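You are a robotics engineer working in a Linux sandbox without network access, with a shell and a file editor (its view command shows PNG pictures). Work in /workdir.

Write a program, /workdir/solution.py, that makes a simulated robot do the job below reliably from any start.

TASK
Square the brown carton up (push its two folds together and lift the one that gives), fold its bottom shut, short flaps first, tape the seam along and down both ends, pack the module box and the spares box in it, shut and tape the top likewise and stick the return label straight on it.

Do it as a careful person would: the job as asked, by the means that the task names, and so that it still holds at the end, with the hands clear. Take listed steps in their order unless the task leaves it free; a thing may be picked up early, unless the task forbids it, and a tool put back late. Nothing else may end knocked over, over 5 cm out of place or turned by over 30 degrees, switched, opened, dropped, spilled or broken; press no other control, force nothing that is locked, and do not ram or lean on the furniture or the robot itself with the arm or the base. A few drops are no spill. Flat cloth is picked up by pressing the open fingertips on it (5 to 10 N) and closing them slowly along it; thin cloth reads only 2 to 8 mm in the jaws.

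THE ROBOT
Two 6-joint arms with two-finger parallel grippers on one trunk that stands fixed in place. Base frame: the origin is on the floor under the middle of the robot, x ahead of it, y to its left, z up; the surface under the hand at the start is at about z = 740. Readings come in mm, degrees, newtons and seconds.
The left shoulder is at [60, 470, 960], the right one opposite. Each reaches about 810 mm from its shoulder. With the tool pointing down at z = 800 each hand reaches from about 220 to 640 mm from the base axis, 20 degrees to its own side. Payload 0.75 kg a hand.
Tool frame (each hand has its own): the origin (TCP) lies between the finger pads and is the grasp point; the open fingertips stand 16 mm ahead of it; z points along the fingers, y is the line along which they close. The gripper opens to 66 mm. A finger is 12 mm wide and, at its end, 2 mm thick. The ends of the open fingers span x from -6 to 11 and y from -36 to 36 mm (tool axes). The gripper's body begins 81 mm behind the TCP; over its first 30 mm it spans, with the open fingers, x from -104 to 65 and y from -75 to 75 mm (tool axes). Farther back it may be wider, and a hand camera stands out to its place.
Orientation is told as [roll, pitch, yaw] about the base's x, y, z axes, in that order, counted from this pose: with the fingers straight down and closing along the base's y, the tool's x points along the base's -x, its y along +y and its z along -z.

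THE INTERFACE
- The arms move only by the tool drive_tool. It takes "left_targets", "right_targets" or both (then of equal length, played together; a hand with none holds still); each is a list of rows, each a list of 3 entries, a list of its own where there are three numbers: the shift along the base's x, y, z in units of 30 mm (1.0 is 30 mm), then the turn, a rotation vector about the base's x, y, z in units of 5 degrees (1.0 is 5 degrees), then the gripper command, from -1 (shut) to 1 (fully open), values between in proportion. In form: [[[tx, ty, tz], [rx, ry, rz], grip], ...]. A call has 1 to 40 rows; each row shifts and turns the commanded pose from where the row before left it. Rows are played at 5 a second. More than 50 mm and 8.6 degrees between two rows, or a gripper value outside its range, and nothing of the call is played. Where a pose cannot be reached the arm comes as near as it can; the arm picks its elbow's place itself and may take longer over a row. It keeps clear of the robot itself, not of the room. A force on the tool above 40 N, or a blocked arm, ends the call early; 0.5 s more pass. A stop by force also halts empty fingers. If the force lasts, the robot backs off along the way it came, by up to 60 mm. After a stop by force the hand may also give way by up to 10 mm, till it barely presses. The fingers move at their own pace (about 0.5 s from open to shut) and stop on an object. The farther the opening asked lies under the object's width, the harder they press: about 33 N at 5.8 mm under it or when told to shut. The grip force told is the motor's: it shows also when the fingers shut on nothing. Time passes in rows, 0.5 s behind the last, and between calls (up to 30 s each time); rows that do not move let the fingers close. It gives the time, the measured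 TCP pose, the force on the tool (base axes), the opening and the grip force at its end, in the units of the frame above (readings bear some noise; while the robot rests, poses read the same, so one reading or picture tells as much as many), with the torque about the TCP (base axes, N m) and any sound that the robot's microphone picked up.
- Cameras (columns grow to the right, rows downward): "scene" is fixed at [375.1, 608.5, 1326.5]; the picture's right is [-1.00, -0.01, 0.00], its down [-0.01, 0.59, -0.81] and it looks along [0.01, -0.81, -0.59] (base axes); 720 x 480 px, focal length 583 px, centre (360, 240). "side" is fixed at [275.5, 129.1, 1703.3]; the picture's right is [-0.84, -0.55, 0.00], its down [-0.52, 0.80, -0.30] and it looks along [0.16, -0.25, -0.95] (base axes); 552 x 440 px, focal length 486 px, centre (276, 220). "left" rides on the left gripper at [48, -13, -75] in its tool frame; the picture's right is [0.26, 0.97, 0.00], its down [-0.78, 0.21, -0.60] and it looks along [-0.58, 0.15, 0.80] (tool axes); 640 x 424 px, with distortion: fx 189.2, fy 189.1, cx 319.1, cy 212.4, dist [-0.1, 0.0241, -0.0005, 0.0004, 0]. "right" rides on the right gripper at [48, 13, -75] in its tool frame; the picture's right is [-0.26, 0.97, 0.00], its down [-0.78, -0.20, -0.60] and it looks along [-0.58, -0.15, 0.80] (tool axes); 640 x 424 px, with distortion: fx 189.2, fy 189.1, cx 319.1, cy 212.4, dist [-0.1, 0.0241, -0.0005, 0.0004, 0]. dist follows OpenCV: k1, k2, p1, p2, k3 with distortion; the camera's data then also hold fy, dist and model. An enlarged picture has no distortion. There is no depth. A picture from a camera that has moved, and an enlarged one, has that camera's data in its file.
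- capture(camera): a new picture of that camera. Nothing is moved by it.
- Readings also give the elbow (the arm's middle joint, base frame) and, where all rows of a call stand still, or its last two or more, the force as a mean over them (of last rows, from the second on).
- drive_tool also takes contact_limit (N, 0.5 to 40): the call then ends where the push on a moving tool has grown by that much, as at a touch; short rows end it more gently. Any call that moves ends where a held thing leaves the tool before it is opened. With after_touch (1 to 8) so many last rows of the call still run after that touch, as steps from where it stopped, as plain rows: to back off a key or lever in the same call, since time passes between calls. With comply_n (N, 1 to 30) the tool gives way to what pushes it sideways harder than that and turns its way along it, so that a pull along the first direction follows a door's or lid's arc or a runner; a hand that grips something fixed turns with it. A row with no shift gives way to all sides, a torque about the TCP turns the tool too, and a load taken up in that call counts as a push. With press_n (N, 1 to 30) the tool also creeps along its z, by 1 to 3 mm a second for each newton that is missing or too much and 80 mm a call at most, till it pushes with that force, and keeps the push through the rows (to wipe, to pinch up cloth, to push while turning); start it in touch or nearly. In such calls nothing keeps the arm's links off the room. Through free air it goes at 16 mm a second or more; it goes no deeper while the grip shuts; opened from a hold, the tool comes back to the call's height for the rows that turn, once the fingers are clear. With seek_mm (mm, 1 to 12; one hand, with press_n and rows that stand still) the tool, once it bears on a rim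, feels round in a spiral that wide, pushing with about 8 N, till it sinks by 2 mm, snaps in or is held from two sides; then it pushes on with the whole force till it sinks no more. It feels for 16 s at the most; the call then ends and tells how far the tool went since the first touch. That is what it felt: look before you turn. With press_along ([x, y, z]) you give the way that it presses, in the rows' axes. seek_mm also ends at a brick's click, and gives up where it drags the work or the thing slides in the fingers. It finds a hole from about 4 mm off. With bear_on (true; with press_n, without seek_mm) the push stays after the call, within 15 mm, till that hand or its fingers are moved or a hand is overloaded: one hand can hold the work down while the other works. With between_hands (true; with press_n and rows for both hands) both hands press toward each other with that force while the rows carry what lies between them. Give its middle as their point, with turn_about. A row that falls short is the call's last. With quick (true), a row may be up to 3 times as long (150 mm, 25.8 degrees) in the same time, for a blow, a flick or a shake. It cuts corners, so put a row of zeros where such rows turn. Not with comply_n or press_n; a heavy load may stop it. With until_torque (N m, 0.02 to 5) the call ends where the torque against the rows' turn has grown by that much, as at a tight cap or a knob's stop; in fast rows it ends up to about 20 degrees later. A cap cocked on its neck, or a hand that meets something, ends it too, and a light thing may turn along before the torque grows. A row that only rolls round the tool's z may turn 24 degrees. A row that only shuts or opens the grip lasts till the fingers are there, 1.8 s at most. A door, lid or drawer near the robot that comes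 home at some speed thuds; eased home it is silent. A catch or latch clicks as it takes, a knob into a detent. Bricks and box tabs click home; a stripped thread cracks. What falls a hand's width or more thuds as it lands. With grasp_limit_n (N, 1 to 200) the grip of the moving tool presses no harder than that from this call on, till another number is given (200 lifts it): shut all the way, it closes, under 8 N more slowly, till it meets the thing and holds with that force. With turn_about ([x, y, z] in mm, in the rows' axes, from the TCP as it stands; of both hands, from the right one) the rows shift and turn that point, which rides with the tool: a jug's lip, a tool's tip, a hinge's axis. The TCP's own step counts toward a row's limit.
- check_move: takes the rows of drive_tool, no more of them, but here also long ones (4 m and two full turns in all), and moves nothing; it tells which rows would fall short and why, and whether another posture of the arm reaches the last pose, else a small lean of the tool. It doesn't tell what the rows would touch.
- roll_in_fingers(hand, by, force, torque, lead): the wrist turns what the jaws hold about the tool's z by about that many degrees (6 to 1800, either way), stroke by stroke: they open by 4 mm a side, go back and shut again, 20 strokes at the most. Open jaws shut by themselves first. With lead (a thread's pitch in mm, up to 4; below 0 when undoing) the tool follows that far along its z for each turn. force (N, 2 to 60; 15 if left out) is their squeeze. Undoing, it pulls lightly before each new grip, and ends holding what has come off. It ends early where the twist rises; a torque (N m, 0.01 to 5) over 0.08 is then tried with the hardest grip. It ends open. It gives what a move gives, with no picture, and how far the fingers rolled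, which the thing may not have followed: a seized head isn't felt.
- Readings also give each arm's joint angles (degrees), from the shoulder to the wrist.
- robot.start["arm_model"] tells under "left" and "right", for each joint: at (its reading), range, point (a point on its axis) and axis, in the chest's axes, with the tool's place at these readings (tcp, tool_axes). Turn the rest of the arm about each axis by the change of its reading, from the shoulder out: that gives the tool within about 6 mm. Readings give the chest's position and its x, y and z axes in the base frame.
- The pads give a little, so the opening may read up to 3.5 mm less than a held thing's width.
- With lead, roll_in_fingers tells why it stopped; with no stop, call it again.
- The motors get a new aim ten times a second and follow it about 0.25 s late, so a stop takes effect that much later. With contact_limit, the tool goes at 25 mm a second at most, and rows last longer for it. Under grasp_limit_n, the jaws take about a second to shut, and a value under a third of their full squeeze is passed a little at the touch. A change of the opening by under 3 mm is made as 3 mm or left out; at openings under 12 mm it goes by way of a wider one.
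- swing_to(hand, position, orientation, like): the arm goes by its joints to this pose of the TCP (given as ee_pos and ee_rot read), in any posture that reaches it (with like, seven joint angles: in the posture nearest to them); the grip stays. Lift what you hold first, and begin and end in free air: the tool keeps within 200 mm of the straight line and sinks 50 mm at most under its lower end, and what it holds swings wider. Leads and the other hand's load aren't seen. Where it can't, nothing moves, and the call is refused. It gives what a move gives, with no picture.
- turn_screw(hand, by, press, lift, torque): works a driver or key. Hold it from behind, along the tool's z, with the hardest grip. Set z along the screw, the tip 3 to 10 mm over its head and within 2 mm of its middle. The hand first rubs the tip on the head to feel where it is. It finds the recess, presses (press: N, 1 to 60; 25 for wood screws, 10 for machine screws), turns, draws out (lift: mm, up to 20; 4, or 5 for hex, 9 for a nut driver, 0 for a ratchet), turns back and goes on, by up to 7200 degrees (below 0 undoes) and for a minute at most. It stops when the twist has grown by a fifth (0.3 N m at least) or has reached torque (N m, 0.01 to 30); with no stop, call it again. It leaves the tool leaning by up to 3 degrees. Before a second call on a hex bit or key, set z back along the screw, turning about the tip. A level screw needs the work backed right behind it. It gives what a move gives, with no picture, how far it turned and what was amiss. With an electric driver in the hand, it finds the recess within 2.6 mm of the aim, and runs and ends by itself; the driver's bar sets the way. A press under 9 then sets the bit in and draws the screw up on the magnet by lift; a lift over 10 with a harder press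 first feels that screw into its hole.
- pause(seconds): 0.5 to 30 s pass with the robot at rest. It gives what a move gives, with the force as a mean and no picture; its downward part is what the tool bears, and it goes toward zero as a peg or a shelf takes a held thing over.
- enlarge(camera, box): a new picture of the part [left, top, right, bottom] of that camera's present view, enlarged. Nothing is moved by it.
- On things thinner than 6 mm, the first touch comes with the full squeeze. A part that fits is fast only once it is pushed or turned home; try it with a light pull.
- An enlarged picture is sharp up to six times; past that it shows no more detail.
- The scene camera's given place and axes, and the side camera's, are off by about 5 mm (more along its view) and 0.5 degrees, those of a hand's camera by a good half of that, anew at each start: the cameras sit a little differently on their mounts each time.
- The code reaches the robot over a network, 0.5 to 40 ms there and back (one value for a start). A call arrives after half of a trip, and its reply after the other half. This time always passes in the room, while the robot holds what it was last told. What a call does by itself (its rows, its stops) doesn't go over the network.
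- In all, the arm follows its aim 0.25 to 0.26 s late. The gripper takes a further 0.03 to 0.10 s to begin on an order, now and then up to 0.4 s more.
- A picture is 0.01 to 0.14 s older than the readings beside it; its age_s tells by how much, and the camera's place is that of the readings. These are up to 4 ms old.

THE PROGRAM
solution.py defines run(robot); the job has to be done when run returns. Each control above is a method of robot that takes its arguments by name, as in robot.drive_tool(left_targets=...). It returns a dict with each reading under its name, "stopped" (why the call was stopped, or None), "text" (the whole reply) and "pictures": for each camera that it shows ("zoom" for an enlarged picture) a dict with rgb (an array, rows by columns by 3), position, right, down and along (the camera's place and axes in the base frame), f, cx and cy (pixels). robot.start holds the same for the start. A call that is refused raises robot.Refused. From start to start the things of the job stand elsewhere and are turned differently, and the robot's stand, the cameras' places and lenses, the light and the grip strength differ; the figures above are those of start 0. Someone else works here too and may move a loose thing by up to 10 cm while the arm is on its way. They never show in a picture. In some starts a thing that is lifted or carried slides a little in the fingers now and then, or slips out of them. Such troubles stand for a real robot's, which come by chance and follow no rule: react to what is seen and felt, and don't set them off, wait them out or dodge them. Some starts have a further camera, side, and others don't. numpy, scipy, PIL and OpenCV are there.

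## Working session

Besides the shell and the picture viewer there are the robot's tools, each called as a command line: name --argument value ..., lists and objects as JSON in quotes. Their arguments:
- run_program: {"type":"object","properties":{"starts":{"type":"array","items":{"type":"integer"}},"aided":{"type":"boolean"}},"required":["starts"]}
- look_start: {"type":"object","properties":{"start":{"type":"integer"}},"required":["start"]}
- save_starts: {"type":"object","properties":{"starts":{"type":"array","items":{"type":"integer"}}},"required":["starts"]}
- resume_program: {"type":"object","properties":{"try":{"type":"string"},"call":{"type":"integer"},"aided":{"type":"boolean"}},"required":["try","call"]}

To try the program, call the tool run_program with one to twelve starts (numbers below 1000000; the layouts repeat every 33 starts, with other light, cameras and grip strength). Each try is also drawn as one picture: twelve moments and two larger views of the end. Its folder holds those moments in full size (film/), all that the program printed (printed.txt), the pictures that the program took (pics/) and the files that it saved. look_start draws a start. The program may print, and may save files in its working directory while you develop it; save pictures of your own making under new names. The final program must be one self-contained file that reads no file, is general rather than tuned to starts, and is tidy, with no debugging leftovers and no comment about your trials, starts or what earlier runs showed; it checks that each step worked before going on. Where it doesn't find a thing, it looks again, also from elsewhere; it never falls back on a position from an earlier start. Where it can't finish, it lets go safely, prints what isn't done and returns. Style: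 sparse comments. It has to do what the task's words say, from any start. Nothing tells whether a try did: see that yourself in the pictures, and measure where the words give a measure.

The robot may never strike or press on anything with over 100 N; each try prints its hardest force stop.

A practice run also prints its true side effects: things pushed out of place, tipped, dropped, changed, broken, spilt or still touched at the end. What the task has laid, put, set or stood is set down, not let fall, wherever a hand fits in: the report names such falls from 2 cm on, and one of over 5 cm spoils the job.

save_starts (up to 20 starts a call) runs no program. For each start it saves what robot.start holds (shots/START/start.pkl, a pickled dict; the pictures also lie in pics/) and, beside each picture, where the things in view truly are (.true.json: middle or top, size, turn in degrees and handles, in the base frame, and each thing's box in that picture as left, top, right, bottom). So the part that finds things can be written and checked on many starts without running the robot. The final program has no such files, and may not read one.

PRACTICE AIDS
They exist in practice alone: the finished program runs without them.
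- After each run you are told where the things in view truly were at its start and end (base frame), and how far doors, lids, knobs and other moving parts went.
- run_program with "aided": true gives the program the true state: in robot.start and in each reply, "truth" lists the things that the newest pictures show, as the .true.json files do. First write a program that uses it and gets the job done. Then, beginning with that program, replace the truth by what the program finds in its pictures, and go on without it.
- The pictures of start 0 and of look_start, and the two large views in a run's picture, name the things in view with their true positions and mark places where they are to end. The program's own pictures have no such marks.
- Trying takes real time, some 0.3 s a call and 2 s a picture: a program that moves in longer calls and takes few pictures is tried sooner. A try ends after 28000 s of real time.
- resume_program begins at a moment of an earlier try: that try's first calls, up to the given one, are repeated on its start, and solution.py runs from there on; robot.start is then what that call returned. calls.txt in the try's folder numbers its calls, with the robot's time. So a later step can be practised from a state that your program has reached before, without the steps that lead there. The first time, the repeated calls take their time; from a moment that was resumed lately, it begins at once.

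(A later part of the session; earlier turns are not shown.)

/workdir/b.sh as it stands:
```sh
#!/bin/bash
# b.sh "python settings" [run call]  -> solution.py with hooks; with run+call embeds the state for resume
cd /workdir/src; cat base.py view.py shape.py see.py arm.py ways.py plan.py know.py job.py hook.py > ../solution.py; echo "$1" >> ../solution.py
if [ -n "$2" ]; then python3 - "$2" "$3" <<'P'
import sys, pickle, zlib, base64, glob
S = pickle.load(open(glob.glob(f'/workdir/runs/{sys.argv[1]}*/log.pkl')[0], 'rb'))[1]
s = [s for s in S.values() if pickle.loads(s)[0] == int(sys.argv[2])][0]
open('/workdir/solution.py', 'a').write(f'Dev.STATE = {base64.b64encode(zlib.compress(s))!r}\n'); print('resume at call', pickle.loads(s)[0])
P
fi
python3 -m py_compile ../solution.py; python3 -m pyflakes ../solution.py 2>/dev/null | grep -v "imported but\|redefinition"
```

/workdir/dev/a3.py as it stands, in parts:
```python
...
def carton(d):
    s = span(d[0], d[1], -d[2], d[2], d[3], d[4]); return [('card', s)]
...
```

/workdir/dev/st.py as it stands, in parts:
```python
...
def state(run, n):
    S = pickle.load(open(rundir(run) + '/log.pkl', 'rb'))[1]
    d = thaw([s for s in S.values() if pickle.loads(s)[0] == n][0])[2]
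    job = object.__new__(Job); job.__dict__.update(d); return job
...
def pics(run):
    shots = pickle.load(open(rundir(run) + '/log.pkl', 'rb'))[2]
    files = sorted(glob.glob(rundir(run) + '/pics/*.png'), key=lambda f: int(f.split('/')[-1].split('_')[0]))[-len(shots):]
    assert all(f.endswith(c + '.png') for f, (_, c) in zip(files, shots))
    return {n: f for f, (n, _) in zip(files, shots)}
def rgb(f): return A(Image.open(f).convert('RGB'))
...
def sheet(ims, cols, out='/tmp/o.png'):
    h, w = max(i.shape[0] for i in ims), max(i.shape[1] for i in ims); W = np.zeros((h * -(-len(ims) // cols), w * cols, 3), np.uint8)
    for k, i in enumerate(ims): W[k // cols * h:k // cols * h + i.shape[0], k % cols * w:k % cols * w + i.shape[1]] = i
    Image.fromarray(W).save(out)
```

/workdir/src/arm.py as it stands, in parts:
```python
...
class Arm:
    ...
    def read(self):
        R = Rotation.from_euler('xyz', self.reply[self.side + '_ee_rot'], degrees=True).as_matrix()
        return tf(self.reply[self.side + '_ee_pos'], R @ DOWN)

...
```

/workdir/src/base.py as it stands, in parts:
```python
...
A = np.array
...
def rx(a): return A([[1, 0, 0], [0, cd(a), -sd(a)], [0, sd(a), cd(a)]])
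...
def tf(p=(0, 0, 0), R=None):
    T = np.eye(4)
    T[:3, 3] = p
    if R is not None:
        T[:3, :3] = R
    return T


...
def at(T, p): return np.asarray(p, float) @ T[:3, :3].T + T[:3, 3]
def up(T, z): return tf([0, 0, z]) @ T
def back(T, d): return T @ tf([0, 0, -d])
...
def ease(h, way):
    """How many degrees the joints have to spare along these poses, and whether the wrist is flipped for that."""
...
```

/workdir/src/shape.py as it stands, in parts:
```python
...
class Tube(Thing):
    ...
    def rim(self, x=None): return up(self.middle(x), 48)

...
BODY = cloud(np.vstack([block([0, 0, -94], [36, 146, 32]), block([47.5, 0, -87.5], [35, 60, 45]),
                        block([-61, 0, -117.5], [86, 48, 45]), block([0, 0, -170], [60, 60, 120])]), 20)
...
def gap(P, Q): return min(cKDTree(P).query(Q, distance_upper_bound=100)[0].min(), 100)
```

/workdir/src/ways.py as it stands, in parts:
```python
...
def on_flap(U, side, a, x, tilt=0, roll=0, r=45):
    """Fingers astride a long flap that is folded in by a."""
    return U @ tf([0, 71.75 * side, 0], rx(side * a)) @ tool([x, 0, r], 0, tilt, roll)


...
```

```bash
cd /workdir; ./b.sh "Dev.tries = 4"
```

```text
(no output)
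```

run_program --starts '[4,7,9,10]' --aided true

```text
start 4: the program ran to its end; ended at 501 s after 294 calls; force stops 1, the hardest at 40 N; side effects: rc carton back bottom is still touched; picture: runs/108_start4/film.png
truly, at the start (base frame, mm): brown carton middle [301.0, -203.0, 742.0], turned -77.0 degrees; module box middle [337.0, 5.0, 755.0], turned 178.0 degrees; brown carton inside top [260.0, -213.0, 813.0], turned -77.0 degrees; spares box middle [446.0, 172.0, 756.0], turned 170.0 degrees; return label middle [508.0, 25.0, 815.0], turned -86.0 degrees; brown carton back top flap middle [415.0, -320.0, 751.0], turned to 0.0 degrees (shut 90.0, open 0.0); brown carton back wall middle [333.0, -340.0, 751.0], turned to 178.0 degrees (shut 90.0, open 0.0); label feeder middle [541.0, 27.0, 777.0], turned -86.0 degrees; brown carton back bottom flap middle [251.0, -359.0, 751.0], turned to 0.0 degrees (shut 90.0, open 0.0); brown carton front top flap middle [383.0, -184.0, 742.0], turned to 0.0 degrees (shut 90.0, open 0.0); brown carton left top flap middle [372.0, -156.0, 748.0], turned to 0.0 degrees (shut 90.0, open 0.0); brown carton left wall middle [295.0, -174.0, 748.0], turned to 2.0 degrees (shut 90.0, open 0.0); blue tape gun middle [501.0, -562.0, 769.0], turned 4.0 degrees; guide pin middle [390.0, 310.0, 753.0], turned -87.0 degrees; power socket middle [325.0, 310.0, 749.0], turned 3.0 degrees; brown carton front bottom flap middle [220.0, -222.0, 742.0], turned to 0.0 degrees (shut 90.0, open 0.0)
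truly, at the end (base frame, mm): brown carton middle [300.0, -145.0, 742.0], turned -94.0 degrees; module box middle [330.0, 135.0, 755.0], turned 135.0 degrees; brown carton inside top [258.0, -143.0, 814.0], turned -94.0 degrees; spares box middle [446.0, 172.0, 756.0], turned 170.0 degrees; return label middle [508.0, 25.0, 815.0], turned -86.0 degrees; brown carton left bottom flap middle [222.0, -109.0, 758.0], turned to 0.1 degrees (shut 90.0, open 0.0); brown carton left wall middle [302.0, -114.0, 758.0], turned to 10.1 degrees (shut 90.0, open 0.0); brown carton back top flap middle [375.0, -288.0, 770.0], turned to 0.5 degrees (shut 90.0, open 0.0); brown carton back wall middle [292.0, -283.0, 770.0], turned to 169.9 degrees (shut 90.0, open 0.0); brown carton front bottom flap middle [217.0, -140.0, 742.0], turned to 0.0 degrees (shut 90.0, open 0.0); brown carton left top flap middle [382.0, -119.0, 758.0], turned to -0.6 degrees (shut 90.0, open 0.0); brown carton back bottom flap middle [208.0, -278.0, 771.0], turned to -0.9 degrees (shut 90.0, open 0.0); brown carton front top flap middle [384.0, -150.0, 742.0], turned to 0.8 degrees (shut 90.0, open 0.0); blue tape gun middle [501.0, -562.0, 769.0], turned 4.0 degrees; label feeder middle [541.0, 27.0, 777.0], turned -86.0 degrees; power socket middle [325.0, 310.0, 749.0], turned 3.0 degrees
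truly, parts that move: brown carton back top flap turns from 90 (shut) to 0 (open) degrees: 0 at the start, 0 to 1.4 on the way, 0.5 at the end; brown carton back wall turns from 90 (shut) to 0 (open) degrees: 178 at the start, 45 to 178 on the way, 169.9 at the end; brown carton back bottom flap turns from 90 (shut) to 0 (open) degrees: 0 at the start, -4.4 to 0 on the way, -0.9 at the end; brown carton front top flap turns from 90 (shut) to 0 (open) degrees: 0 at the start, 0 to 2.5 on the way, 0.8 at the end; brown carton left top flap turns from 90 (shut) to 0 (open) degrees: 0 at the start, -0.7 to 0 on the way, -0.6 at the end; brown carton left wall turns from 90 (shut) to 0 (open) degrees: 2 at the start, 2 to 135 on the way, 10.1 at the end; brown carton front bottom flap turns from 90 (shut) to 0 (open) degrees: 0 at the start, -1.5 to 1 on the way, 0 at the end; brown carton left bottom flap turns from 90 (shut) to 0 (open) degrees: 0 at the start, 0 to 0.1 on the way, 0.1 at the end
[155] 1 the walls do not stand square
[193] 1 the carton does not stay in one place
[237] 1 an arm fell short of its goal
[289] 1 stopped in row 3 (right hand): the force on the tool passed its limit at 40 N (the readings are from after the
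Not done 1

start 7: the program ran to its end; ended at 1166 s after 665 calls; force stops 1, the hardest at 44 N; side effects: none; picture: runs/108_start7/film.png
truly, at the start (base frame, mm): module box middle [420.0, 45.0, 755.0], turned 0.0 degrees; brown carton inside top [479.0, -138.0, 813.0], turned -107.0 degrees; spares box middle [351.0, 172.0, 756.0], turned 121.0 degrees; return label middle [583.0, 100.0, 815.0], turned -90.0 degrees; brown carton front bottom flap middle [439.0, -126.0, 742.0], turned to 0.0 degrees (shut 90.0, open 0.0); brown carton left bottom flap middle [451.0, -98.0, 748.0], turned to 0.0 degrees (shut 90.0, open 0.0); brown carton back bottom flap middle [399.0, -260.0, 751.0], turned to 0.0 degrees (shut 90.0, open 0.0); brown carton right bottom flap middle [394.0, -290.0, 744.0], turned to -0.0 degrees (shut 90.0, open 0.0); brown carton left wall middle [528.0, -121.0, 748.0], turned to 2.0 degrees (shut 90.0, open 0.0); brown carton back wall middle [480.0, -284.0, 751.0], turned to 178.0 degrees (shut 90.0, open 0.0); brown carton right wall middle [471.0, -313.0, 744.0], turned to 2.0 degrees (shut 90.0, open 0.0); brown carton left top flap middle [605.0, -144.0, 748.0], turned to 0.0 degrees (shut 90.0, open 0.0); brown carton front top flap middle [600.0, -174.0, 742.0], turned to 0.0 degrees (shut 90.0, open 0.0); brown carton back top flap middle [560.0, -308.0, 751.0], turned to 0.0 degrees (shut 90.0, open 0.0); brown carton right top flap middle [548.0, -336.0, 744.0], turned to -0.0 degrees (shut 90.0, open 0.0); power socket middle [425.0, 360.0, 749.0], turned 3.0 degrees
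truly, at the end (base frame, mm): brown carton middle [480.0, -125.0, 790.0], turned -43.0 degrees; module box middle [428.0, -176.0, 762.0], turned 136.0 degrees; brown carton inside top [431.0, -177.0, 748.0], turned -43.0 degrees; spares box middle [427.0, -175.0, 793.0], turned 136.0 degrees; return label middle [404.0, -197.0, 840.0], turned -133.0 degrees; brown carton left top flap middle [381.0, -131.0, 834.0], turned to 89.9 degrees (shut 90.0, open 0.0); brown carton back top flap middle [403.0, -201.0, 838.0], turned to 90.2 degrees (shut 90.0, open 0.0); brown carton front top flap middle [455.0, -151.0, 838.0], turned to 90.2 degrees (shut 90.0, open 0.0); brown carton left wall middle [355.0, -106.0, 790.0], turned to 91.3 degrees (shut 90.0, open 0.0); brown carton back wall middle [379.0, -227.0, 790.0], turned to 88.7 degrees (shut 90.0, open 0.0); brown carton right top flap middle [478.0, -220.0, 834.0], turned to 89.9 degrees (shut 90.0, open 0.0); brown carton left bottom flap middle [381.0, -131.0, 745.0], turned to 89.7 degrees (shut 90.0, open 0.0); brown carton right wall middle [503.0, -246.0, 790.0], turned to 91.3 degrees (shut 90.0, open 0.0); brown carton back bottom flap middle [403.0, -201.0, 742.0], turned to 90.0 degrees (shut 90.0, open 0.0); brown carton front bottom flap middle [455.0, -151.0, 742.0], turned to 90.0 degrees (shut 90.0, open 0.0); label feeder middle [616.0, 100.0, 777.0], turned -90.0 degrees
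truly, parts that move: brown carton front bottom flap turns from 90 (shut) to 0 (open) degrees: 0 at the start, 0 to 90.4 on the way, 90 at the end; brown carton left bottom flap turns from 90 (shut) to 0 (open) degrees: 0 at the start, 0 to 113 on the way, 89.7 at the end; brown carton back bottom flap turns from 90 (shut) to 0 (open) degrees: 0 at the start, -0.5 to 90.4 on the way, 90 at the end; brown carton right bottom flap turns from 90 (shut) to 0 (open) degrees: -0 at the start, -0 to 109 on the way, 89.7 at the end; brown carton left wall turns from 90 (shut) to 0 (open) degrees: 2 at the start, 2 to 135 on the way, 91.3 at the end; brown carton back wall turns from 90 (shut) to 0 (open) degrees: 178 at the start, 45 to 178 on the way, 88.7 at the end; brown carton right wall turns from 90 (shut) to 0 (open) degrees: 2 at the start, 2 to 135 on the way, 91.3 at the end; brown carton left top flap turns from 90 (shut) to 0 (open) degrees: 0 at the start, 0 to 109.1 on the way, 89.9 at the end
[500] 8 stopped in row 3 (right hand): the force on the tool passed its limit at 44 N (the readings are from after the

start 9: the program ran to its end; ended at 484 s after 276 calls; force stops 0; side effects: none; picture: runs/108_start9/film.png
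truly, at the start (base frame, mm): module box middle [478.0, 174.0, 755.0], turned 91.0 degrees; brown carton inside top [459.0, -80.0, 813.0], turned -98.0 degrees; spares box middle [302.0, 105.0, 756.0], turned -154.0 degrees; return label middle [566.0, 118.0, 815.0], turned -102.0 degrees; brown carton front bottom flap middle [418.0, -74.0, 742.0], turned to 0.0 degrees (shut 90.0, open 0.0); brown carton left bottom flap middle [426.0, -45.0, 748.0], turned to 0.0 degrees (shut 90.0, open 0.0); brown carton back bottom flap middle [399.0, -213.0, 751.0], turned to 0.0 degrees (shut 90.0, open 0.0); brown carton right bottom flap middle [399.0, -243.0, 744.0], turned to -0.0 degrees (shut 90.0, open 0.0); brown carton left wall middle [505.0, -56.0, 748.0], turned to 2.0 degrees (shut 90.0, open 0.0); brown carton back wall middle [482.0, -224.0, 751.0], turned to 178.0 degrees (shut 90.0, open 0.0); brown carton right wall middle [478.0, -254.0, 744.0], turned to 2.0 degrees (shut 90.0, open 0.0); power socket middle [375.0, 360.0, 749.0], turned 3.0 degrees; label feeder middle [598.0, 111.0, 777.0], turned -102.0 degrees; brown carton left top flap middle [584.0, -66.0, 748.0], turned to 0.0 degrees (shut 90.0, open 0.0); guide pin middle [440.0, 360.0, 753.0], turned -87.0 degrees; brown carton front top flap middle [584.0, -97.0, 742.0], turned to 0.0 degrees (shut 90.0, open 0.0)
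truly, at the end (base frame, mm): brown carton middle [370.0, -119.0, 859.0], turned -47.0 degrees; module box middle [478.0, 174.0, 755.0], turned 91.0 degrees; brown carton inside top [422.0, -70.0, 901.0], turned -47.0 degrees; spares box middle [301.0, 183.0, 756.0], turned -135.0 degrees; return label middle [566.0, 118.0, 815.0], turned -102.0 degrees; brown carton front bottom flap middle [390.0, -100.0, 929.0], turned to 52.1 degrees (shut 90.0, open 0.0); brown carton right bottom flap middle [468.0, -119.0, 905.0], turned to 87.2 degrees (shut 90.0, open 0.0); brown carton back bottom flap middle [456.0, -41.0, 930.0], turned to 51.1 degrees (shut 90.0, open 0.0); brown carton left bottom flap middle [378.0, -22.0, 905.0], turned to 87.3 degrees (shut 90.0, open 0.0); brown carton right wall middle [492.0, -145.0, 859.0], turned to 89.4 degrees (shut 90.0, open 0.0); brown carton back wall middle [476.0, -22.0, 859.0], turned to 90.6 degrees (shut 90.0, open 0.0); brown carton left wall middle [354.0, 4.0, 859.0], turned to 89.4 degrees (shut 90.0, open 0.0); brown carton front top flap middle [370.0, -119.0, 775.0], turned to 1.4 degrees (shut 90.0, open 0.0); brown carton right top flap middle [492.0, -145.0, 779.0], turned to -0.1 degrees (shut 90.0, open 0.0); brown carton back top flap middle [475.0, -23.0, 775.0], turned to 1.4 degrees (shut 90.0, open 0.0); brown carton left top flap middle [354.0, 4.0, 779.0], turned to -0.0 degrees (shut 90.0, open 0.0)
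truly, parts that move: brown carton front bottom flap turns from 90 (shut) to 0 (open) degrees: 0 at the start, -1.5 to 90.4 on the way, 52.1 at the end; brown carton left bottom flap turns from 90 (shut) to 0 (open) degrees: 0 at the start, 0 to 109.9 on the way, 87.3 at the end; brown carton back bottom flap turns from 90 (shut) to 0 (open) degrees: 0 at the start, -1.3 to 90.4 on the way, 51.1 at the end; brown carton right bottom flap turns from 90 (shut) to 0 (open) degrees: -0 at the start, -0 to 109.1 on the way, 87.2 at the end; brown carton left wall turns from 90 (shut) to 0 (open) degrees: 2 at the start, 2 to 135 on the way, 89.4 at the end; brown carton back wall turns from 90 (shut) to 0 (open) degrees: 178 at the start, 45 to 178 on the way, 90.6 at the end; brown carton right wall turns from 90 (shut) to 0 (open) degrees: 2 at the start, 2 to 135 on the way, 89.4 at the end; brown carton left top flap turns from 90 (shut) to 0 (open) degrees: 0 at the start, 0 to 0 on the way, -0 at the end
[218] 3 stopped in row 6 (right hand): the held thing left the tool; the commanded pose is now the measured one
[237] 3 the card is not between the fingers
[254] 3 the card is not between the fingers
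[271] 3 the card is not between the fingers
Not done 3

start 10: the program ran to its end; ended at 1099 s after 624 calls; force stops 0; side effects: none; picture: runs/108_start10/film.png
truly, at the start (base frame, mm): module box middle [389.0, 60.0, 755.0], turned -99.0 degrees; brown carton inside top [488.0, -130.0, 813.0], turned -90.0 degrees; spares box middle [479.0, 214.0, 756.0], turned 39.0 degrees; return label middle [633.0, 100.0, 815.0], turned -90.0 degrees; brown carton back bottom flap middle [446.0, -270.0, 751.0], turned to 0.0 degrees (shut 90.0, open 0.0); brown carton front bottom flap middle [446.0, -130.0, 742.0], turned to 0.0 degrees (shut 90.0, open 0.0); brown carton left bottom flap middle [450.0, -100.0, 748.0], turned to 0.0 degrees (shut 90.0, open 0.0); brown carton right bottom flap middle [450.0, -300.0, 744.0], turned to -0.0 degrees (shut 90.0, open 0.0); brown carton back wall middle [530.0, -270.0, 751.0], turned to 178.0 degrees (shut 90.0, open 0.0); brown carton left wall middle [530.0, -100.0, 748.0], turned to 2.0 degrees (shut 90.0, open 0.0); brown carton right wall middle [530.0, -300.0, 744.0], turned to 2.0 degrees (shut 90.0, open 0.0); brown carton back top flap middle [614.0, -270.0, 751.0], turned to 0.0 degrees (shut 90.0, open 0.0); brown carton front top flap middle [614.0, -130.0, 742.0], turned to 0.0 degrees (shut 90.0, open 0.0); brown carton left top flap middle [610.0, -100.0, 748.0], turned to 0.0 degrees (shut 90.0, open 0.0); power socket middle [475.0, 360.0, 749.0], turned 3.0 degrees; capacitor middle [470.0, 415.0, 753.0], turned -95.0 degrees
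truly, at the end (base frame, mm): brown carton middle [488.0, -129.0, 790.0], turned -46.0 degrees; module box middle [436.0, -179.0, 762.0], turned -47.0 degrees; brown carton inside top [436.0, -178.0, 748.0], turned -46.0 degrees; spares box middle [435.0, -175.0, 793.0], turned -47.0 degrees; return label middle [409.0, -197.0, 840.0], turned -137.0 degrees; brown carton left top flap middle [391.0, -130.0, 834.0], turned to 89.9 degrees (shut 90.0, open 0.0); brown carton back top flap middle [410.0, -203.0, 838.0], turned to 90.2 degrees (shut 90.0, open 0.0); brown carton front top flap middle [462.0, -153.0, 838.0], turned to 90.2 degrees (shut 90.0, open 0.0); brown carton left wall middle [366.0, -104.0, 790.0], turned to 89.9 degrees (shut 90.0, open 0.0); brown carton back wall middle [384.0, -228.0, 790.0], turned to 90.1 degrees (shut 90.0, open 0.0); brown carton right top flap middle [482.0, -226.0, 834.0], turned to 89.9 degrees (shut 90.0, open 0.0); brown carton left bottom flap middle [391.0, -130.0, 745.0], turned to 89.7 degrees (shut 90.0, open 0.0); brown carton right wall middle [506.0, -252.0, 790.0], turned to 89.9 degrees (shut 90.0, open 0.0); brown carton back bottom flap middle [410.0, -203.0, 742.0], turned to 90.0 degrees (shut 90.0, open 0.0); brown carton front bottom flap middle [462.0, -153.0, 742.0], turned to 90.0 degrees (shut 90.0, open 0.0); brown carton right bottom flap middle [482.0, -226.0, 745.0], turned to 89.7 degrees (shut 90.0, open 0.0)
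truly, parts that move: brown carton back bottom flap turns from 90 (shut) to 0 (open) degrees: 0 at the start, 0 to 90.4 on the way, 90 at the end; brown carton front bottom flap turns from 90 (shut) to 0 (open) degrees: 0 at the start, 0 to 90.4 on the way, 90 at the end; brown carton left bottom flap turns from 90 (shut) to 0 (open) degrees: 0 at the start, 0 to 109.2 on the way, 89.7 at the end; brown carton right bottom flap turns from 90 (shut) to 0 (open) degrees: -0 at the start, -0 to 109.9 on the way, 89.7 at the end; brown carton back wall turns from 90 (shut) to 0 (open) degrees: 178 at the start, 45 to 178 on the way, 90.1 at the end; brown carton left wall turns from 90 (shut) to 0 (open) degrees: 2 at the start, 2 to 135 on the way, 89.9 at the end; brown carton right wall turns from 90 (shut) to 0 (open) degrees: 2 at the start, 2 to 135 on the way, 89.9 at the end; brown carton back top flap turns from 90 (shut) to 0 (open) degrees: 0 at the start, -59.3 to 90.4 on the way, 90.2 at the end
```

```bash
cd /workdir; for r in $(ls runs | tail -4); do echo == $r; grep "STEP\|TROUB\|HELD\|CRASH" runs/$r/log.txt | cut -c1-170 | sed 's/\(STEP [0-9]*\).*/\1/' | tr '\n' '|' | sed 's/|\(\[[0-9]*\] \(TROUB\|HELD\|CRASH\)\)/\n\1/g'; echo; done
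```

```text
== 108_start10
[0] STEP 0|[26] STEP 1
[44] HELD module box [-0 -0.1 1.5] [-0 3.7 -0.4] err [-7 1 0] yaw 0 tilt 4|[112] STEP 2|[136] STEP 3
[212] HELD tape gun [-0 0 0] [0 0 0] err centre [-7 -0 5] handle [-8 2 -9]
[217] HELD tape gun [3.6 -0.2 -1.2] [0.7 -9.1 -0.2] err centre [2 -5 5] handle [3 -4 5]|[251] STEP 4|[278] STEP 5|[311] STEP 6
[332] HELD module box [-1.9 -0.2 -2.5] [0.3 0.3 -1 ] err [-6 1 1] yaw -0 tilt 0
[366] HELD module box [-0.9 0.1 -2.2] [0.1 -0.6 0.2] err [-6 1 -1] yaw -0 tilt 1|[373] STEP 7
[394] HELD spares box [-1 0.6 1.3] [-0.2 -0.8 0.2] err [-7 1 -1] yaw -1 tilt 0
[427] HELD spares box [-3.7 -0.9 -3.1] [-0.3 1 -0.2] err [-6 -0 -1] yaw -0 tilt 2|[436] STEP 8
[516] HELD tape gun [1.3 -0.7 -0.4] [1 -5.6 -0.5] err centre [-4 2 1] handle [-4 3 0]
[521] HELD tape gun [-0.3 0.3 -0.2] [0.2 -1.2 0.4] err centre [3 -4 3] handle [4 -3 3]|[555] STEP 9
[581] HELD label [0 0 0] [0 0 0] err [-1 2 5] yaw 0 tilt 22 vs 32|[581] STEP 10
[592] HELD label [0 0 0] [0 0 0] err [-2 -2 5] yaw 0 tilt 22 vs 32|
== 108_start4
[0] STEP 0|[26] STEP 1
[42] HELD module box [-1.9 0.5 0.1] [-0 -0.7 -0.1] err [0 4 -1] yaw -0 tilt 0
[155] TROUBLE the walls do not stand square square_up:1498
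[193] TROUBLE the carton does not stay in one place square_up:1487 make_room:1479 drag:1458 approach:1361
[237] TROUBLE an arm fell short of its goal square_up:1487 make_room:1479 drag:1461 go:799 check:820
[289] TROUBLE stopped in row 3 (right hand): the force on the tool passed its limit at 40 N (the readings are from square_up:1487 make_room:1479 drag:1464 go:799 check:81|
== 108_start7
[0] STEP 0|[26] STEP 1
[44] HELD module box [0.2 0.6 -0.6] [-0.1 -0.7 -0.1] err [-2 -1 0] yaw 0 tilt 0|[134] STEP 2|[158] STEP 3
[235] HELD tape gun [1.3 0 -0.6] [0.3 -2.7 -0.1] err centre [-2 -1 0] handle [-1 -1 3]
[240] HELD tape gun [-0 -0.1 1.1] [0.3 0.3 0.1] err centre [2 1 4] handle [2 2 4]|[273] STEP 4|[300] STEP 5|[332] STEP 6
[354] HELD module box [-0.3 0.6 1.4] [-0.4 -0.4 0.5] err [-3 -1 -1] yaw -0 tilt 0
[393] HELD module box [0.9 -0.4 -2.5] [0 -0.1 0.1] err [-3 -2 -1] yaw 0 tilt 1|[401] STEP 7
[421] HELD spares box [-1 0.2 0.6] [-0.1 0.6 0.1] err [-3 0 -1] yaw 1 tilt 1
[453] HELD spares box [-2.2 -0.4 -1.7] [-0 -0.4 -0.4] err [-1 -3 -1] yaw 0 tilt 1|[460] STEP 8
[500] TROUBLE stopped in row 3 (right hand): the force on the tool passed its limit at 44 N (the readings are from seal:1700 fold_long_flaps:1637 fold_long_flap:1628 move
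[555] HELD tape gun [1.1 -0.1 -0.6] [0.3 -3 -0 ] err centre [-3 -1 0] handle [-2 -1 2]
[560] HELD tape gun [0.3 -0.2 0.3] [0.5 -0.4 0.2] err centre [1 1 4] handle [2 1 5]|[594] STEP 9
[620] HELD label [0 0 0] [0 0 0] err [3 1 6] yaw 0 tilt 22 vs 32|[620] STEP 10
[633] HELD label [0 0 0] [0 0 0] err [2 -3 6] yaw 0 tilt 22 vs 33|
== 108_start9
[0] STEP 0|[26] STEP 1
[44] HELD spares box [1 0.3 1 ] [-0.1 0.3 -0.2] err [1 -2 -2] yaw -0 tilt 0|[118] STEP 2|[142] STEP 3
[218] TROUBLE stopped in row 6 (right hand): the held thing left the tool; the commanded pose is now the measured seal:1702 grasp:1399 move:825 go:799 check:814
[237] TROUBLE the card is not between the fingers seal:1696 slide:1761 pinch:1744
[254] TROUBLE the card is not between the fingers seal:1696 slide:1761 pinch:1744
[271] TROUBLE the card is not between the fingers seal:1696 slide:1761 pinch:1744|
```

```bash
cd /workdir; W=150 ./L 108_start9 200 240; echo; W=150 ./L 108_start7 488 504
```

```text
[200] fold_l:1652 r [301 -256 1047] e[-1 1 1] F[5 5 3]
[203] SEE carton inverted [393 -177 -46 93 93 90 90 90] m0.69 s77 err [2 -1 -1 0 3 0 1 0] z859 up-1.000 of [76, 45, 39, 74, 81, 63, 60]
[204] seal:1701 r [301 -257 1046] e[-2 1 0] F[4 2 0] w49.3
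[205] grasp:1386 r [438 -487 835] e[2 -5 24] 8d F[1 2 3] w49.3
[206] grasp:1386 r [431 -482 808] e[-4 0 -3] 1d F[2 1 5] w49.3
[209] SEE tape gun [469 -471 -10] m0.91 s177 err [2 -1 0] z769 t0
[210] grasp:1386 r [430 -483 807] e[-5 -1 -4] 1d F[3 1 -2] w49.3
[211] grasp:1387 r [431 -482 781] e[-2 0 -1] F[-6 -1 3] w49.3
[212] grasp:1388 r [433 -482 781] e[0 0 -1] 1d F[-5 0 2] w49.3
[215] SEE tape gun [469 -471 -10] m0.88 s179 err [2 -1 0] z769 t0
[216] grasp:1390 r [433 -482 754] e[0 -1 0] F[-5 0 6] w49.3
[217] grasp:1393 r [434 -482 754] e[1 -1 -1] F[-4 1 2] w21.8
[218] grasp:1399 r [440 -483 818] e[6 -1 7] 1d F[-2 1 1] stopped: stopped in row 6 (right hand): the held thing left the tool; the commanded pose is n
[218] TROUBLE stopped in row 6 (right hand): the held thing left the tool; the commanded pose is now the measured seal:1702 grasp:1399 move:825 go:799
[221] MARK let_go
[222] let_go:1858 l [345 -107 947] e[-2 -1 -10] 1d F[6 -16 -1] o
[223] let_go:1858 r [396 -476 841] e[-6 0 -8] 2d F[7 1 -9]
[224] let_go:1862 r [395 -476 840] e[-6 0 -8] 2d F[0 0 -3] w66.1
[225] review:1336 l [334 -65 1039] e[-2 1 -7] 1d F[2 -6 -4] o | r [295 -259 1040] e[-4 1 -6] 2d F[-4 -4 -5] w66.1
[226] review:1336 l [334 -65 1039] e[-2 1 -7] 1d F[1 -5 -3] o | r [295 -258 1040] e[-4 1 -6] 2d F[-5 -4 -4] w66.1
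[229] SEE carton inverted [380 -159 -48 90 55 85 52 85] m0.90 s209 err [1 -1 0 0 3 -2 1 -2] z859 up-1.000 of [163, 63, 96, 208, 162, 166, 155]
[230] slide:1758 r [298 -259 1046] e[-1 1 0] F[-5 -2 -5] w40.0
[231] slide:1759 l [324 -47 1047] e[1 1 -3] 1d F[6 -14 4] o | r [384 -177 968] e[1 0 -3] F[1 -1 4] w40.0
[234] SEE carton inverted [380 -160 -48 91 54 85 52 85] m0.94 s240 err [1 -2 0 1 2 -2 1 -2] z859 up-1.000
[235] slide:1759 r [384 -179 965] e[0 -2 -6] 1d F[0 -2 -2] w40.0
[236] slide:1760 r [410 -136 937] e[3 0 1] F[-6 -7 4] w39.7
[237] pinch:1742 r [410 -135 936] e[4 1 0] 1d F[-5 -5 4]
[237] TROUBLE the card is not between the fingers seal:1696 slide:1761 pinch:1744
[240] MARK let_go

[488] fold_l:1621 r [414 -188 928] e[1 1 -1] F[5 4 -4]
[489] fold_l:1622 r [335 -302 938] e[-1 0 -1] 1d F[8 3 -1]
[492] SEE carton upright [419 -181 -48 89 -27 90 56 90] m0.94 s119 err [-4 -2 -1 0 1 2 0 4] z790 up1.000
[493] fold_l:1624 r [327 -276 877] e[-2 -1 -3] F[0 0 4]
[494] fold_l:1625 r [339 -268 887] e[0 -1 -2] 1d F[-7 -3 -1]
[495] fold_l:1628 l [391 -102 865] e[-3 -3 1] 1d F[0 6 8] w2.4 | r [358 -251 896] e[4 2 1] 1d F[-9 -3 0]
[496] fold_l:1628 l [390 -102 864] e[-4 -3 0] 1d F[1 6 8] w2.4 | r [381 -230 895] e[4 2 0] 1d F[-11 -5 0]
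[497] fold_l:1628 l [390 -103 863] e[-4 -4 -1] 1d F[2 2 8] w2.4 | r [396 -217 886] e[4 2 -1] 1d F[-9 -6 4]
[498] fold_l:1628 l [390 -103 863] e[-4 -4 -1] 1d F[1 0 6] w2.6 | r [404 -210 874] e[4 2 0] 1d F[-7 -4 6]
[499] fold_l:1628 l [390 -103 862] e[-4 -4 -2] 2d F[1 0 5] w2.6 | r [406 -208 867] e[2 0 9] 1d F[-18 -12 28]
[500] fold_l:1628 l [390 -102 862] e[-4 -4 -2] 2d F[-2 9 2] w2.6 | r [407 -208 866] e[3 0 23] 2d F[-5 -3 3] stopped: stopped in row 3 (right hand): th
[500] TROUBLE stopped in row 3 (right hand): the force on the tool passed its limit at 44 N 
[503] MARK let_go
[504] let_go:1855 l [392 -101 862] e[2 1 0] F[-1 4 2] w25.8
```

```bash
cd /workdir; W=150 ./L 108_start4 112 200
```

```text
[112] SEE carton lying [316 -187 -93 2 0 0 0 0] m0.95 s118 err [-1 3 1 0 0 0 0 0] z740 a2 up1.00 of [98, 98, 118, 27, 5, 1]
[113] square:1489 l [268 -142 944] e[-1 -1 0] F[3 -9 -3] | r [214 -341 945] e[-1 -1 1] F[2 3 1]
[114] square:1490 l [298 -64 830] e[1 3 0] 1d F[2 -2 3] | r [275 -448 830] e[-2 0 0] F[1 0 4]
[117] SEE carton flat [316 -189 -93] m0.86 s87 err [-1 1 1] z740 a2 up1.00
[118] square:1490 l [295 -65 828] e[-2 2 -2] 1d F[-3 7 3] | r [280 -450 829] e[0 -1 -1] F[-6 2 0]
[118] MARK touch_folds
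[119] touch_:1503 l [296 -76 768] e[0 1 0] F[-4 8 5] | r [278 -441 762] e[-2 0 0] F[1 -1 4]
[120] touch_:1504 l [297 -79 769] e[1 -1 1] F[-7 9 4] | r [280 -441 760] e[0 0 -2] F[-4 0 2]
[121] touch_:1504 l [298 -78 769] e[1 -1 1] F[0 -2 4] | r [283 -443 763] e[3 -2 1] 1d F[0 0 -7]
[122] touch_:1504 l [296 -77 768] e[0 0 0] F[0 -2 2] | r [278 -441 761] e[-2 0 -1] F[3 -1 4]
[125] SEE carton flat [315 -191 -92] m0.81 s74 err [-2 -1 1] z740 a2 up1.00
[126] touch_:1506 l [296 -78 746] e[0 1 1] F[-4 9 6] | r [276 -441 745] e[-4 1 0] 1d F[-4 1 5]
[127] touch_:1507 l [296 -78 744] e[0 1 1] F[-4 7 5]
[128] touch_:1507 l [296 -78 743] e[0 1 1] F[-4 8 6]
[129] touch_:1507 l [296 -78 741] e[0 1 1] F[-4 7 6]
[130] touch_:1507 l [296 -78 741] e[0 1 2] F[-5 9 9]
[131] touch_:1508 l [296 -78 741] e[0 0 0] F[2 -2 6]
[132] touch_:1509 r [277 -441 743] e[-3 0 0] 1d F[-4 2 5]
[133] touch_:1509 r [277 -441 741] e[-3 0 -1] 1d F[-5 0 6]
[134] touch_:1509 r [280 -442 741] e[0 0 1] F[-3 1 8]
[135] touch_:1509 r [280 -442 741] e[0 -1 2] F[-5 0 17]
[136] touch_:1510 r [281 -433 749] e[1 -1 1] F[6 -3 -5]
[137] touch_:1511 r [278 -433 746] e[-3 0 -2] 1d F[0 0 3]
[138] touch_:1511 r [281 -432 749] e[1 0 1] F[3 -2 -4]
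[139] touch_:1511 r [279 -431 747] e[-2 1 -1] F[1 0 3]
[140] touch_:1512 r [280 -420 746] e[-1 1 -2] F[6 -3 -5]
[141] push_f:1521 l [300 -76 741] e[4 2 0] F[0 10 8] | r [278 -417 747] e[-3 4 -1] 1d F[2 -10 1]
[142] push_f:1523 r [283 -405 803] e[2 4 3] 1d F[-2 -7 -3]
[143] lift_f:1535 l [298 -78 741] e[2 1 0] F[-1 8 8] | r [283 -385 834] e[1 6 2] 1d F[-2 -4 -5]
[144] lift_f:1536 l [296 -78 741] e[0 0 0] F[-1 6 3] | r [287 -268 884] e[-1 0 -2] F[0 -10 -4]
[145] lift_f:1537 r [287 -268 884] e[-1 1 -2] 1d F[0 -7 11]
[146] lift_f:1538 l [302 25 929] e[1 3 -1] 1d F[1 -1 -6]
[147] lift_f:1539 r [292 -184 844] e[1 -3 -1] F[-8 -14 28]
[148] lift_f:1543 r [290 -219 873] e[0 2 0] F[7 5 -4]
[149] lift_f:1544 r [288 -284 887] e[1 2 -1] F[0 2 5]
[150] lift_f:1545 r [290 -284 900] e[2 2 1] F[0 0 -7]
[151] lift_f:1546 r [286 -333 961] e[1 2 1] 1d F[1 1 -6]
[152] review:1336 l [271 -79 1012] e[0 -1 1] F[-5 14 -4] | r [230 -285 1013] e[-1 1 1] F[4 3 4]
[155] SEE carton lying [306 -174 -95 81 0 0 0 0] m0.91 s143 err [0 3 0 0 0 0 0 0] z740 a81 up1.00 of [143, 4, 7, 10, 143, 7]
[155] TROUBLE the walls do not stand square square_up:1498
[158] MARK let_go
[159] let_go:1858 l [263 -55 1052] e[0 0 -4] 1d F[3 -10 0]
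[160] let_go:1858 r [212 -305 1057] e[-1 -1 1] F[2 1 -6]
[161] review:1336 l [262 -66 1012] e[1 2 1] F[0 -1 4] | r [223 -279 1012] e[-1 1 1] F[3 4 4]
[164] SEE carton lying [306 -174 -95 81 0 0 0 0] m0.91 s140 err [0 3 0 0 0 0 0 0] z740 a81 up1.00 of [140, 6, 7, 10, 141, 5]
[165] drag:1457 l [262 -66 1010] e[1 2 -1] F[0 -1 3] | r [222 -279 1011] e[-2 0 1] F[3 4 0]
[166] drag:1458 r [377 -344 927] e[-2 -2 -3] 1d F[-1 1 4]
[167] drag:1458 hop r [420 -350 957] e[41 -8 27] 14d F[-6 1 1]
[168] drag:1458 l [300 -152 890] e[9 -25 68] 9d F[6 -16 33] | r [360 -354 819] e[-1 0 -3] F[1 -2 3]
[171] SEE carton lying [305 -172 -95 80 0 0 0 0] m0.89 s80 err [-2 5 -1 0 0 0 0 0] z740 a80 up1.00
[172] drag:1458 l [297 -149 890] e[8 -24 68] 9d F[2 -7 33] | r [426 -326 967] e[68 27 145] 29d F[1 -1 -6]
[173] drag:1458 l [297 -149 890] e[8 -24 68] 9d F[1 -5 34] | r [360 -350 829] e[3 3 7] 2d F[-9 -8 28]
[176] SEE carton lying [302 -171 -95 80 0 0 0 0] m0.88 s71 err [-4 5 0 0 0 0 0 0] z740 a80 up1.00
[177] drag:1458 l [293 -147 890] e[7 -23 68] 9d F[3 -11 34] | r [428 -326 973] e[71 25 151] 29d F[1 1 -6]
[178] drag:1458 l [293 -147 890] e[7 -23 68] 9d F[3 -10 34] | r [355 -354 819] e[-3 -3 -3] 1d F[-2 2 2]
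[181] SEE carton lying [304 -169 -95 79 0 0 0 0] m0.91 s83 err [-2 5 -1 0 0 0 0 0] z740 a80 up1.00
[182] drag:1458 l [287 -118 817] e[-1 5 -5] 1d F[1 -1 4] | r [424 -321 967] e[67 29 145] 28d F[1 0 -5]
[183] drag:1458 l [287 -117 815] e[-1 5 -7] 1d F[-2 3 3] | r [356 -350 821] e[-1 0 -1] F[2 0 5]
[186] SEE carton lying [304 -169 -95 79 0 0 0 0] m0.05 s0 LOST err [-10 -3 3 53 0 0 0 0] z751 a27 up0.99
[187] drag:1458 l [259 -63 1002] e[0 1 -8] 1d F[1 -1 -6]
[188] drag:1458 r [360 -238 954] e[2 -1 1] 1d F[-1 -1 2]
[189] drag:1458 hop r [280 -202 934] e[-77 34 -18] 25d F[-2 2 -6]
[190] drag:1458 r [222 -277 1012] e[0 0 2] F[4 3 2]
[193] SEE carton lying [293 -168 -94 53 0 0 0 0] m0.61 s57 err [-12 4 0 7 0 0 0 0] z740 a45 up1.00
[193] TROUBLE the carton does not stay in one place square_up:1487 make_room:1479 drag:1458 approach:1361
[196] MARK let_go
[197] let_go:1858 l [251 -40 1042] e[1 2 -7] 1d F[1 -2 -6]
[198] let_go:1858 r [205 -296 1056] e[-1 0 1] 1d F[1 2 -6]
[199] review:1336 l [250 -89 992] e[0 3 -5] 1d F[-4 12 -2] | r [207 -304 1000] e[1 0 3] 1d F[2 3 3]
```

```bash
cd /workdir; W=150 ./L 108_start7 462 487 | cut -c1-130; cat > /tmp/g.py <<'P'
exec(open('/workdir/dev/st.py').read())
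P = pics('108_start7')
a, b, c = rgb(P[501]), rgb(P[502]), rgb(P[503])
sheet([a, b, cv2.resize(c[120:332, 180:500], None, fx=2, fy=2), rgb(P[491])], 2)
P
python3 /tmp/g.py; grep -h -A3 "lift_f" runs/10[1-8]*/log.txt | grep "SEE carton lying" | grep -o "a[0-9]* up" | tr '\n' ' '; for f in runs/0[89]*/log.txt runs/10*/log.txt; do grep -A2 "lift_f" $f | grep "SEE carton lying" | grep -o " a[0-9]* " | tr '\n' ' ' | sed "s|^|${f:5:12}|"; done
```

```text
[462] fold_s:1584 r [479 -245 942] e[3 1 3] 1d F[0 0 3] o
[463] fold_s:1584 l [313 -118 959] e[0 0 1] F[-5 14 -2]
[466] SEE carton upright [421 -182 -49 90 -26 0 -25 4] m0.80 s178 err [-4 -2 -1 2 1 0 1 4] z790 up1.000
[467] fold_s:1584 l [310 -117 952] e[-2 -1 -6] F[6 -19 0] | r [475 -248 936] e[1 -1 -3] F[10 5 1] o
[470] SEE carton upright [421 -182 -49 90 -26 0 -26 4] m0.82 s177 err [-4 -2 -1 2 1 0 1 4] z790 up1.000
[471] fold_s:1586 l [310 -117 890] e[-3 -2 2] F[0 -1 4] | r [475 -248 889] e[1 -2 0] F[2 0 4] o
[472] fold_s:1589 l [320 -127 893] e[-2 -1 3] F[-4 15 0] | r [466 -239 887] e[0 -1 -4] F[11 6 -1] o
[473] fold_s:1590 l [330 -138 892] e[-2 -1 3] 1d F[-7 17 1] | r [458 -228 888] e[1 -1 -2] F[14 3 -3] o
[474] fold_s:1591 l [350 -154 825] e[1 3 -4] 1d F[6 -18 0] | r [428 -196 824] e[0 -1 -1] F[3 1 7] o
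[475] fold_s:1593 r [414 -192 817] e[1 -4 -2] F[10 7 0] o
[476] fold_s:1594 l [313 -116 927] e[0 0 -5] 1d F[6 -17 -2] | r [413 -192 816] e[0 -4 -3] F[7 4 1] o
[479] SEE carton upright [422 -180 -48 89 -27 106 -22 104] m0.81 s136 err [-3 0 -1 0 1 -2 5 -1] z790 up1.000
[480] take_l:1604 l [406 -29 924] e[-11 -10 -4] 4d F[9 -11 -5]
[481] take_l:1604 l [415 -20 924] e[-1 -1 -4] F[9 -9 -4]
[482] take_l:1605 l [417 -20 925] e[1 -1 -3] F[7 -9 -6] w36.0
[483] take_l:1606 l [435 -63 882] e[0 0 1] F[-6 8 3] w36.0
[484] pinch:1742 l [435 -63 882] e[0 -1 1] F[-8 8 4] w2.4
[485] take_l:1608 l [398 -95 875] e[-2 -2 2] 1d F[-2 11 8] w2.4
[486] take_l:1610 r [414 -188 927] e[0 0 -2] F[2 2 -6] o
[487] take_l:1611 l [392 -101 866] e[-3 -2 2] 1d F[-2 10 8] w2.4
a83 up a84 up a84 up a84 up a84 up a83 up a83 up a84 up a81 up a84 up a82 up 101_start0/l a83  101_start1/l a84  101_start2/l a84  102_start0/l a84  102_start1/l a84  102_start16/ a83  102_start3/l a83  108_start10/ a84  108_start4/l a81  108_start7/l a84  108_start9/l a82  
```

View /tmp/o.png

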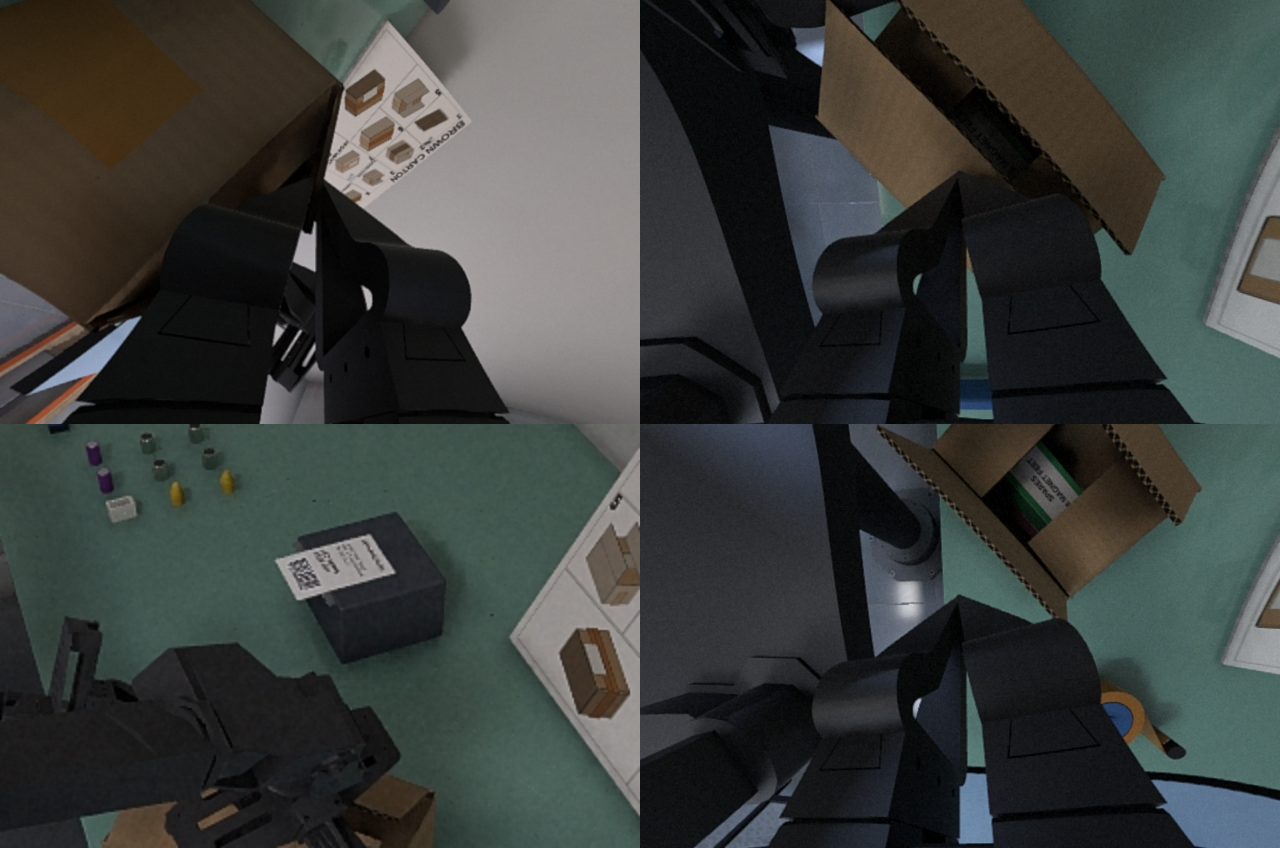

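```bash
cd /workdir; cat > /tmp/g.py <<'P'
exec(open('/workdir/dev/st.py').read())
job = state('102_start1', 156); U = job.carton.rim()
def flapcloud(side, a): return at(U @ tf([0, 71.75*side, 0], rx(side*a)), A([[x, 0, r] for x in np.arange(-100, -50, 2.) for r in np.arange(40, 73, 2.)]))
F = np.vstack([flapcloud(-1, a) for a in range(-27, 91, 2)])
fing = A([[x, s * (1.5 + k * (2 + 0.445 * min(d, 70))), 16 - d] for d in range(0, 90, 2) for s in (-1, 1) for k in (0, .5, 1) for x in np.linspace(-4 - d / 7, 9 + d / 10, 5)])
for a in (50, 57):
  for r in (45, 38):
    for x in (-79, -76):
      out = []
      for tilt in (42, 48, 55, 62, 70):
        T = on_flap(U, 1, a, x, tilt, 0, r); T0 = on_flap(U, 1, 0, x, tilt, 0, r)
        out.append((tilt, round(gap(at(T, fing), F)), round(gap(at(T, BODY), F)), round(ease('left', [back(T0, 60), T0, T])[0]), round(ease('left', [up(t, -68) for t in (back(on_flap(U, 1, -27, x, tilt, 0, r), 60), T0, T, back(T, 60))])[0])))
      print(a, r, x, out)
P
python3 /tmp/g.py
```

```text
50 45 -79 [(42, 2, 20, 19, 14), (48, 5, 25, 23, 14), (55, 9, 33, 25, -4), (62, 13, 42, 14, 15), (70, 16, 55, 26, 23)]
50 45 -76 [(42, 1, 18, 18, 13), (48, 3, 23, 23, 15), (55, 7, 31, 26, -4), (62, 11, 40, 14, 14), (70, 14, 52, 26, 22)]
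50 38 -79 [(42, 3, 17, 19, 14), (48, 7, 21, 24, 12), (55, 11, 29, 24, -3), (62, 15, 39, 14, 17), (70, 19, 52, 28, 22)]
50 38 -76 [(42, 1, 15, 19, 13), (48, 5, 19, 23, 13), (55, 9, 27, 24, -3), (62, 13, 37, 14, 16), (70, 18, 50, 27, 22)]
57 45 -79 [(42, 1, 5, 16, 10), (48, 1, 12, 20, 14), (55, 5, 22, 24, -4), (62, 8, 32, 14, 15), (70, 12, 49, 26, 20)]
57 45 -76 [(42, 1, 5, 15, 9), (48, 1, 12, 20, 13), (55, 2, 19, 24, -4), (62, 6, 30, 14, 14), (70, 11, 46, 26, 20)]
57 38 -79 [(42, 1, 2, 16, 10), (48, 3, 7, 21, 12), (55, 8, 17, 24, -3), (62, 12, 30, 14, 17), (70, 16, 48, 28, 20)]
57 38 -76 [(42, 0, 1, 15, 9), (48, 1, 6, 20, 13), (55, 6, 16, 24, -3), (62, 10, 27, 14, 16), (70, 14, 45, 27, 20)]
```

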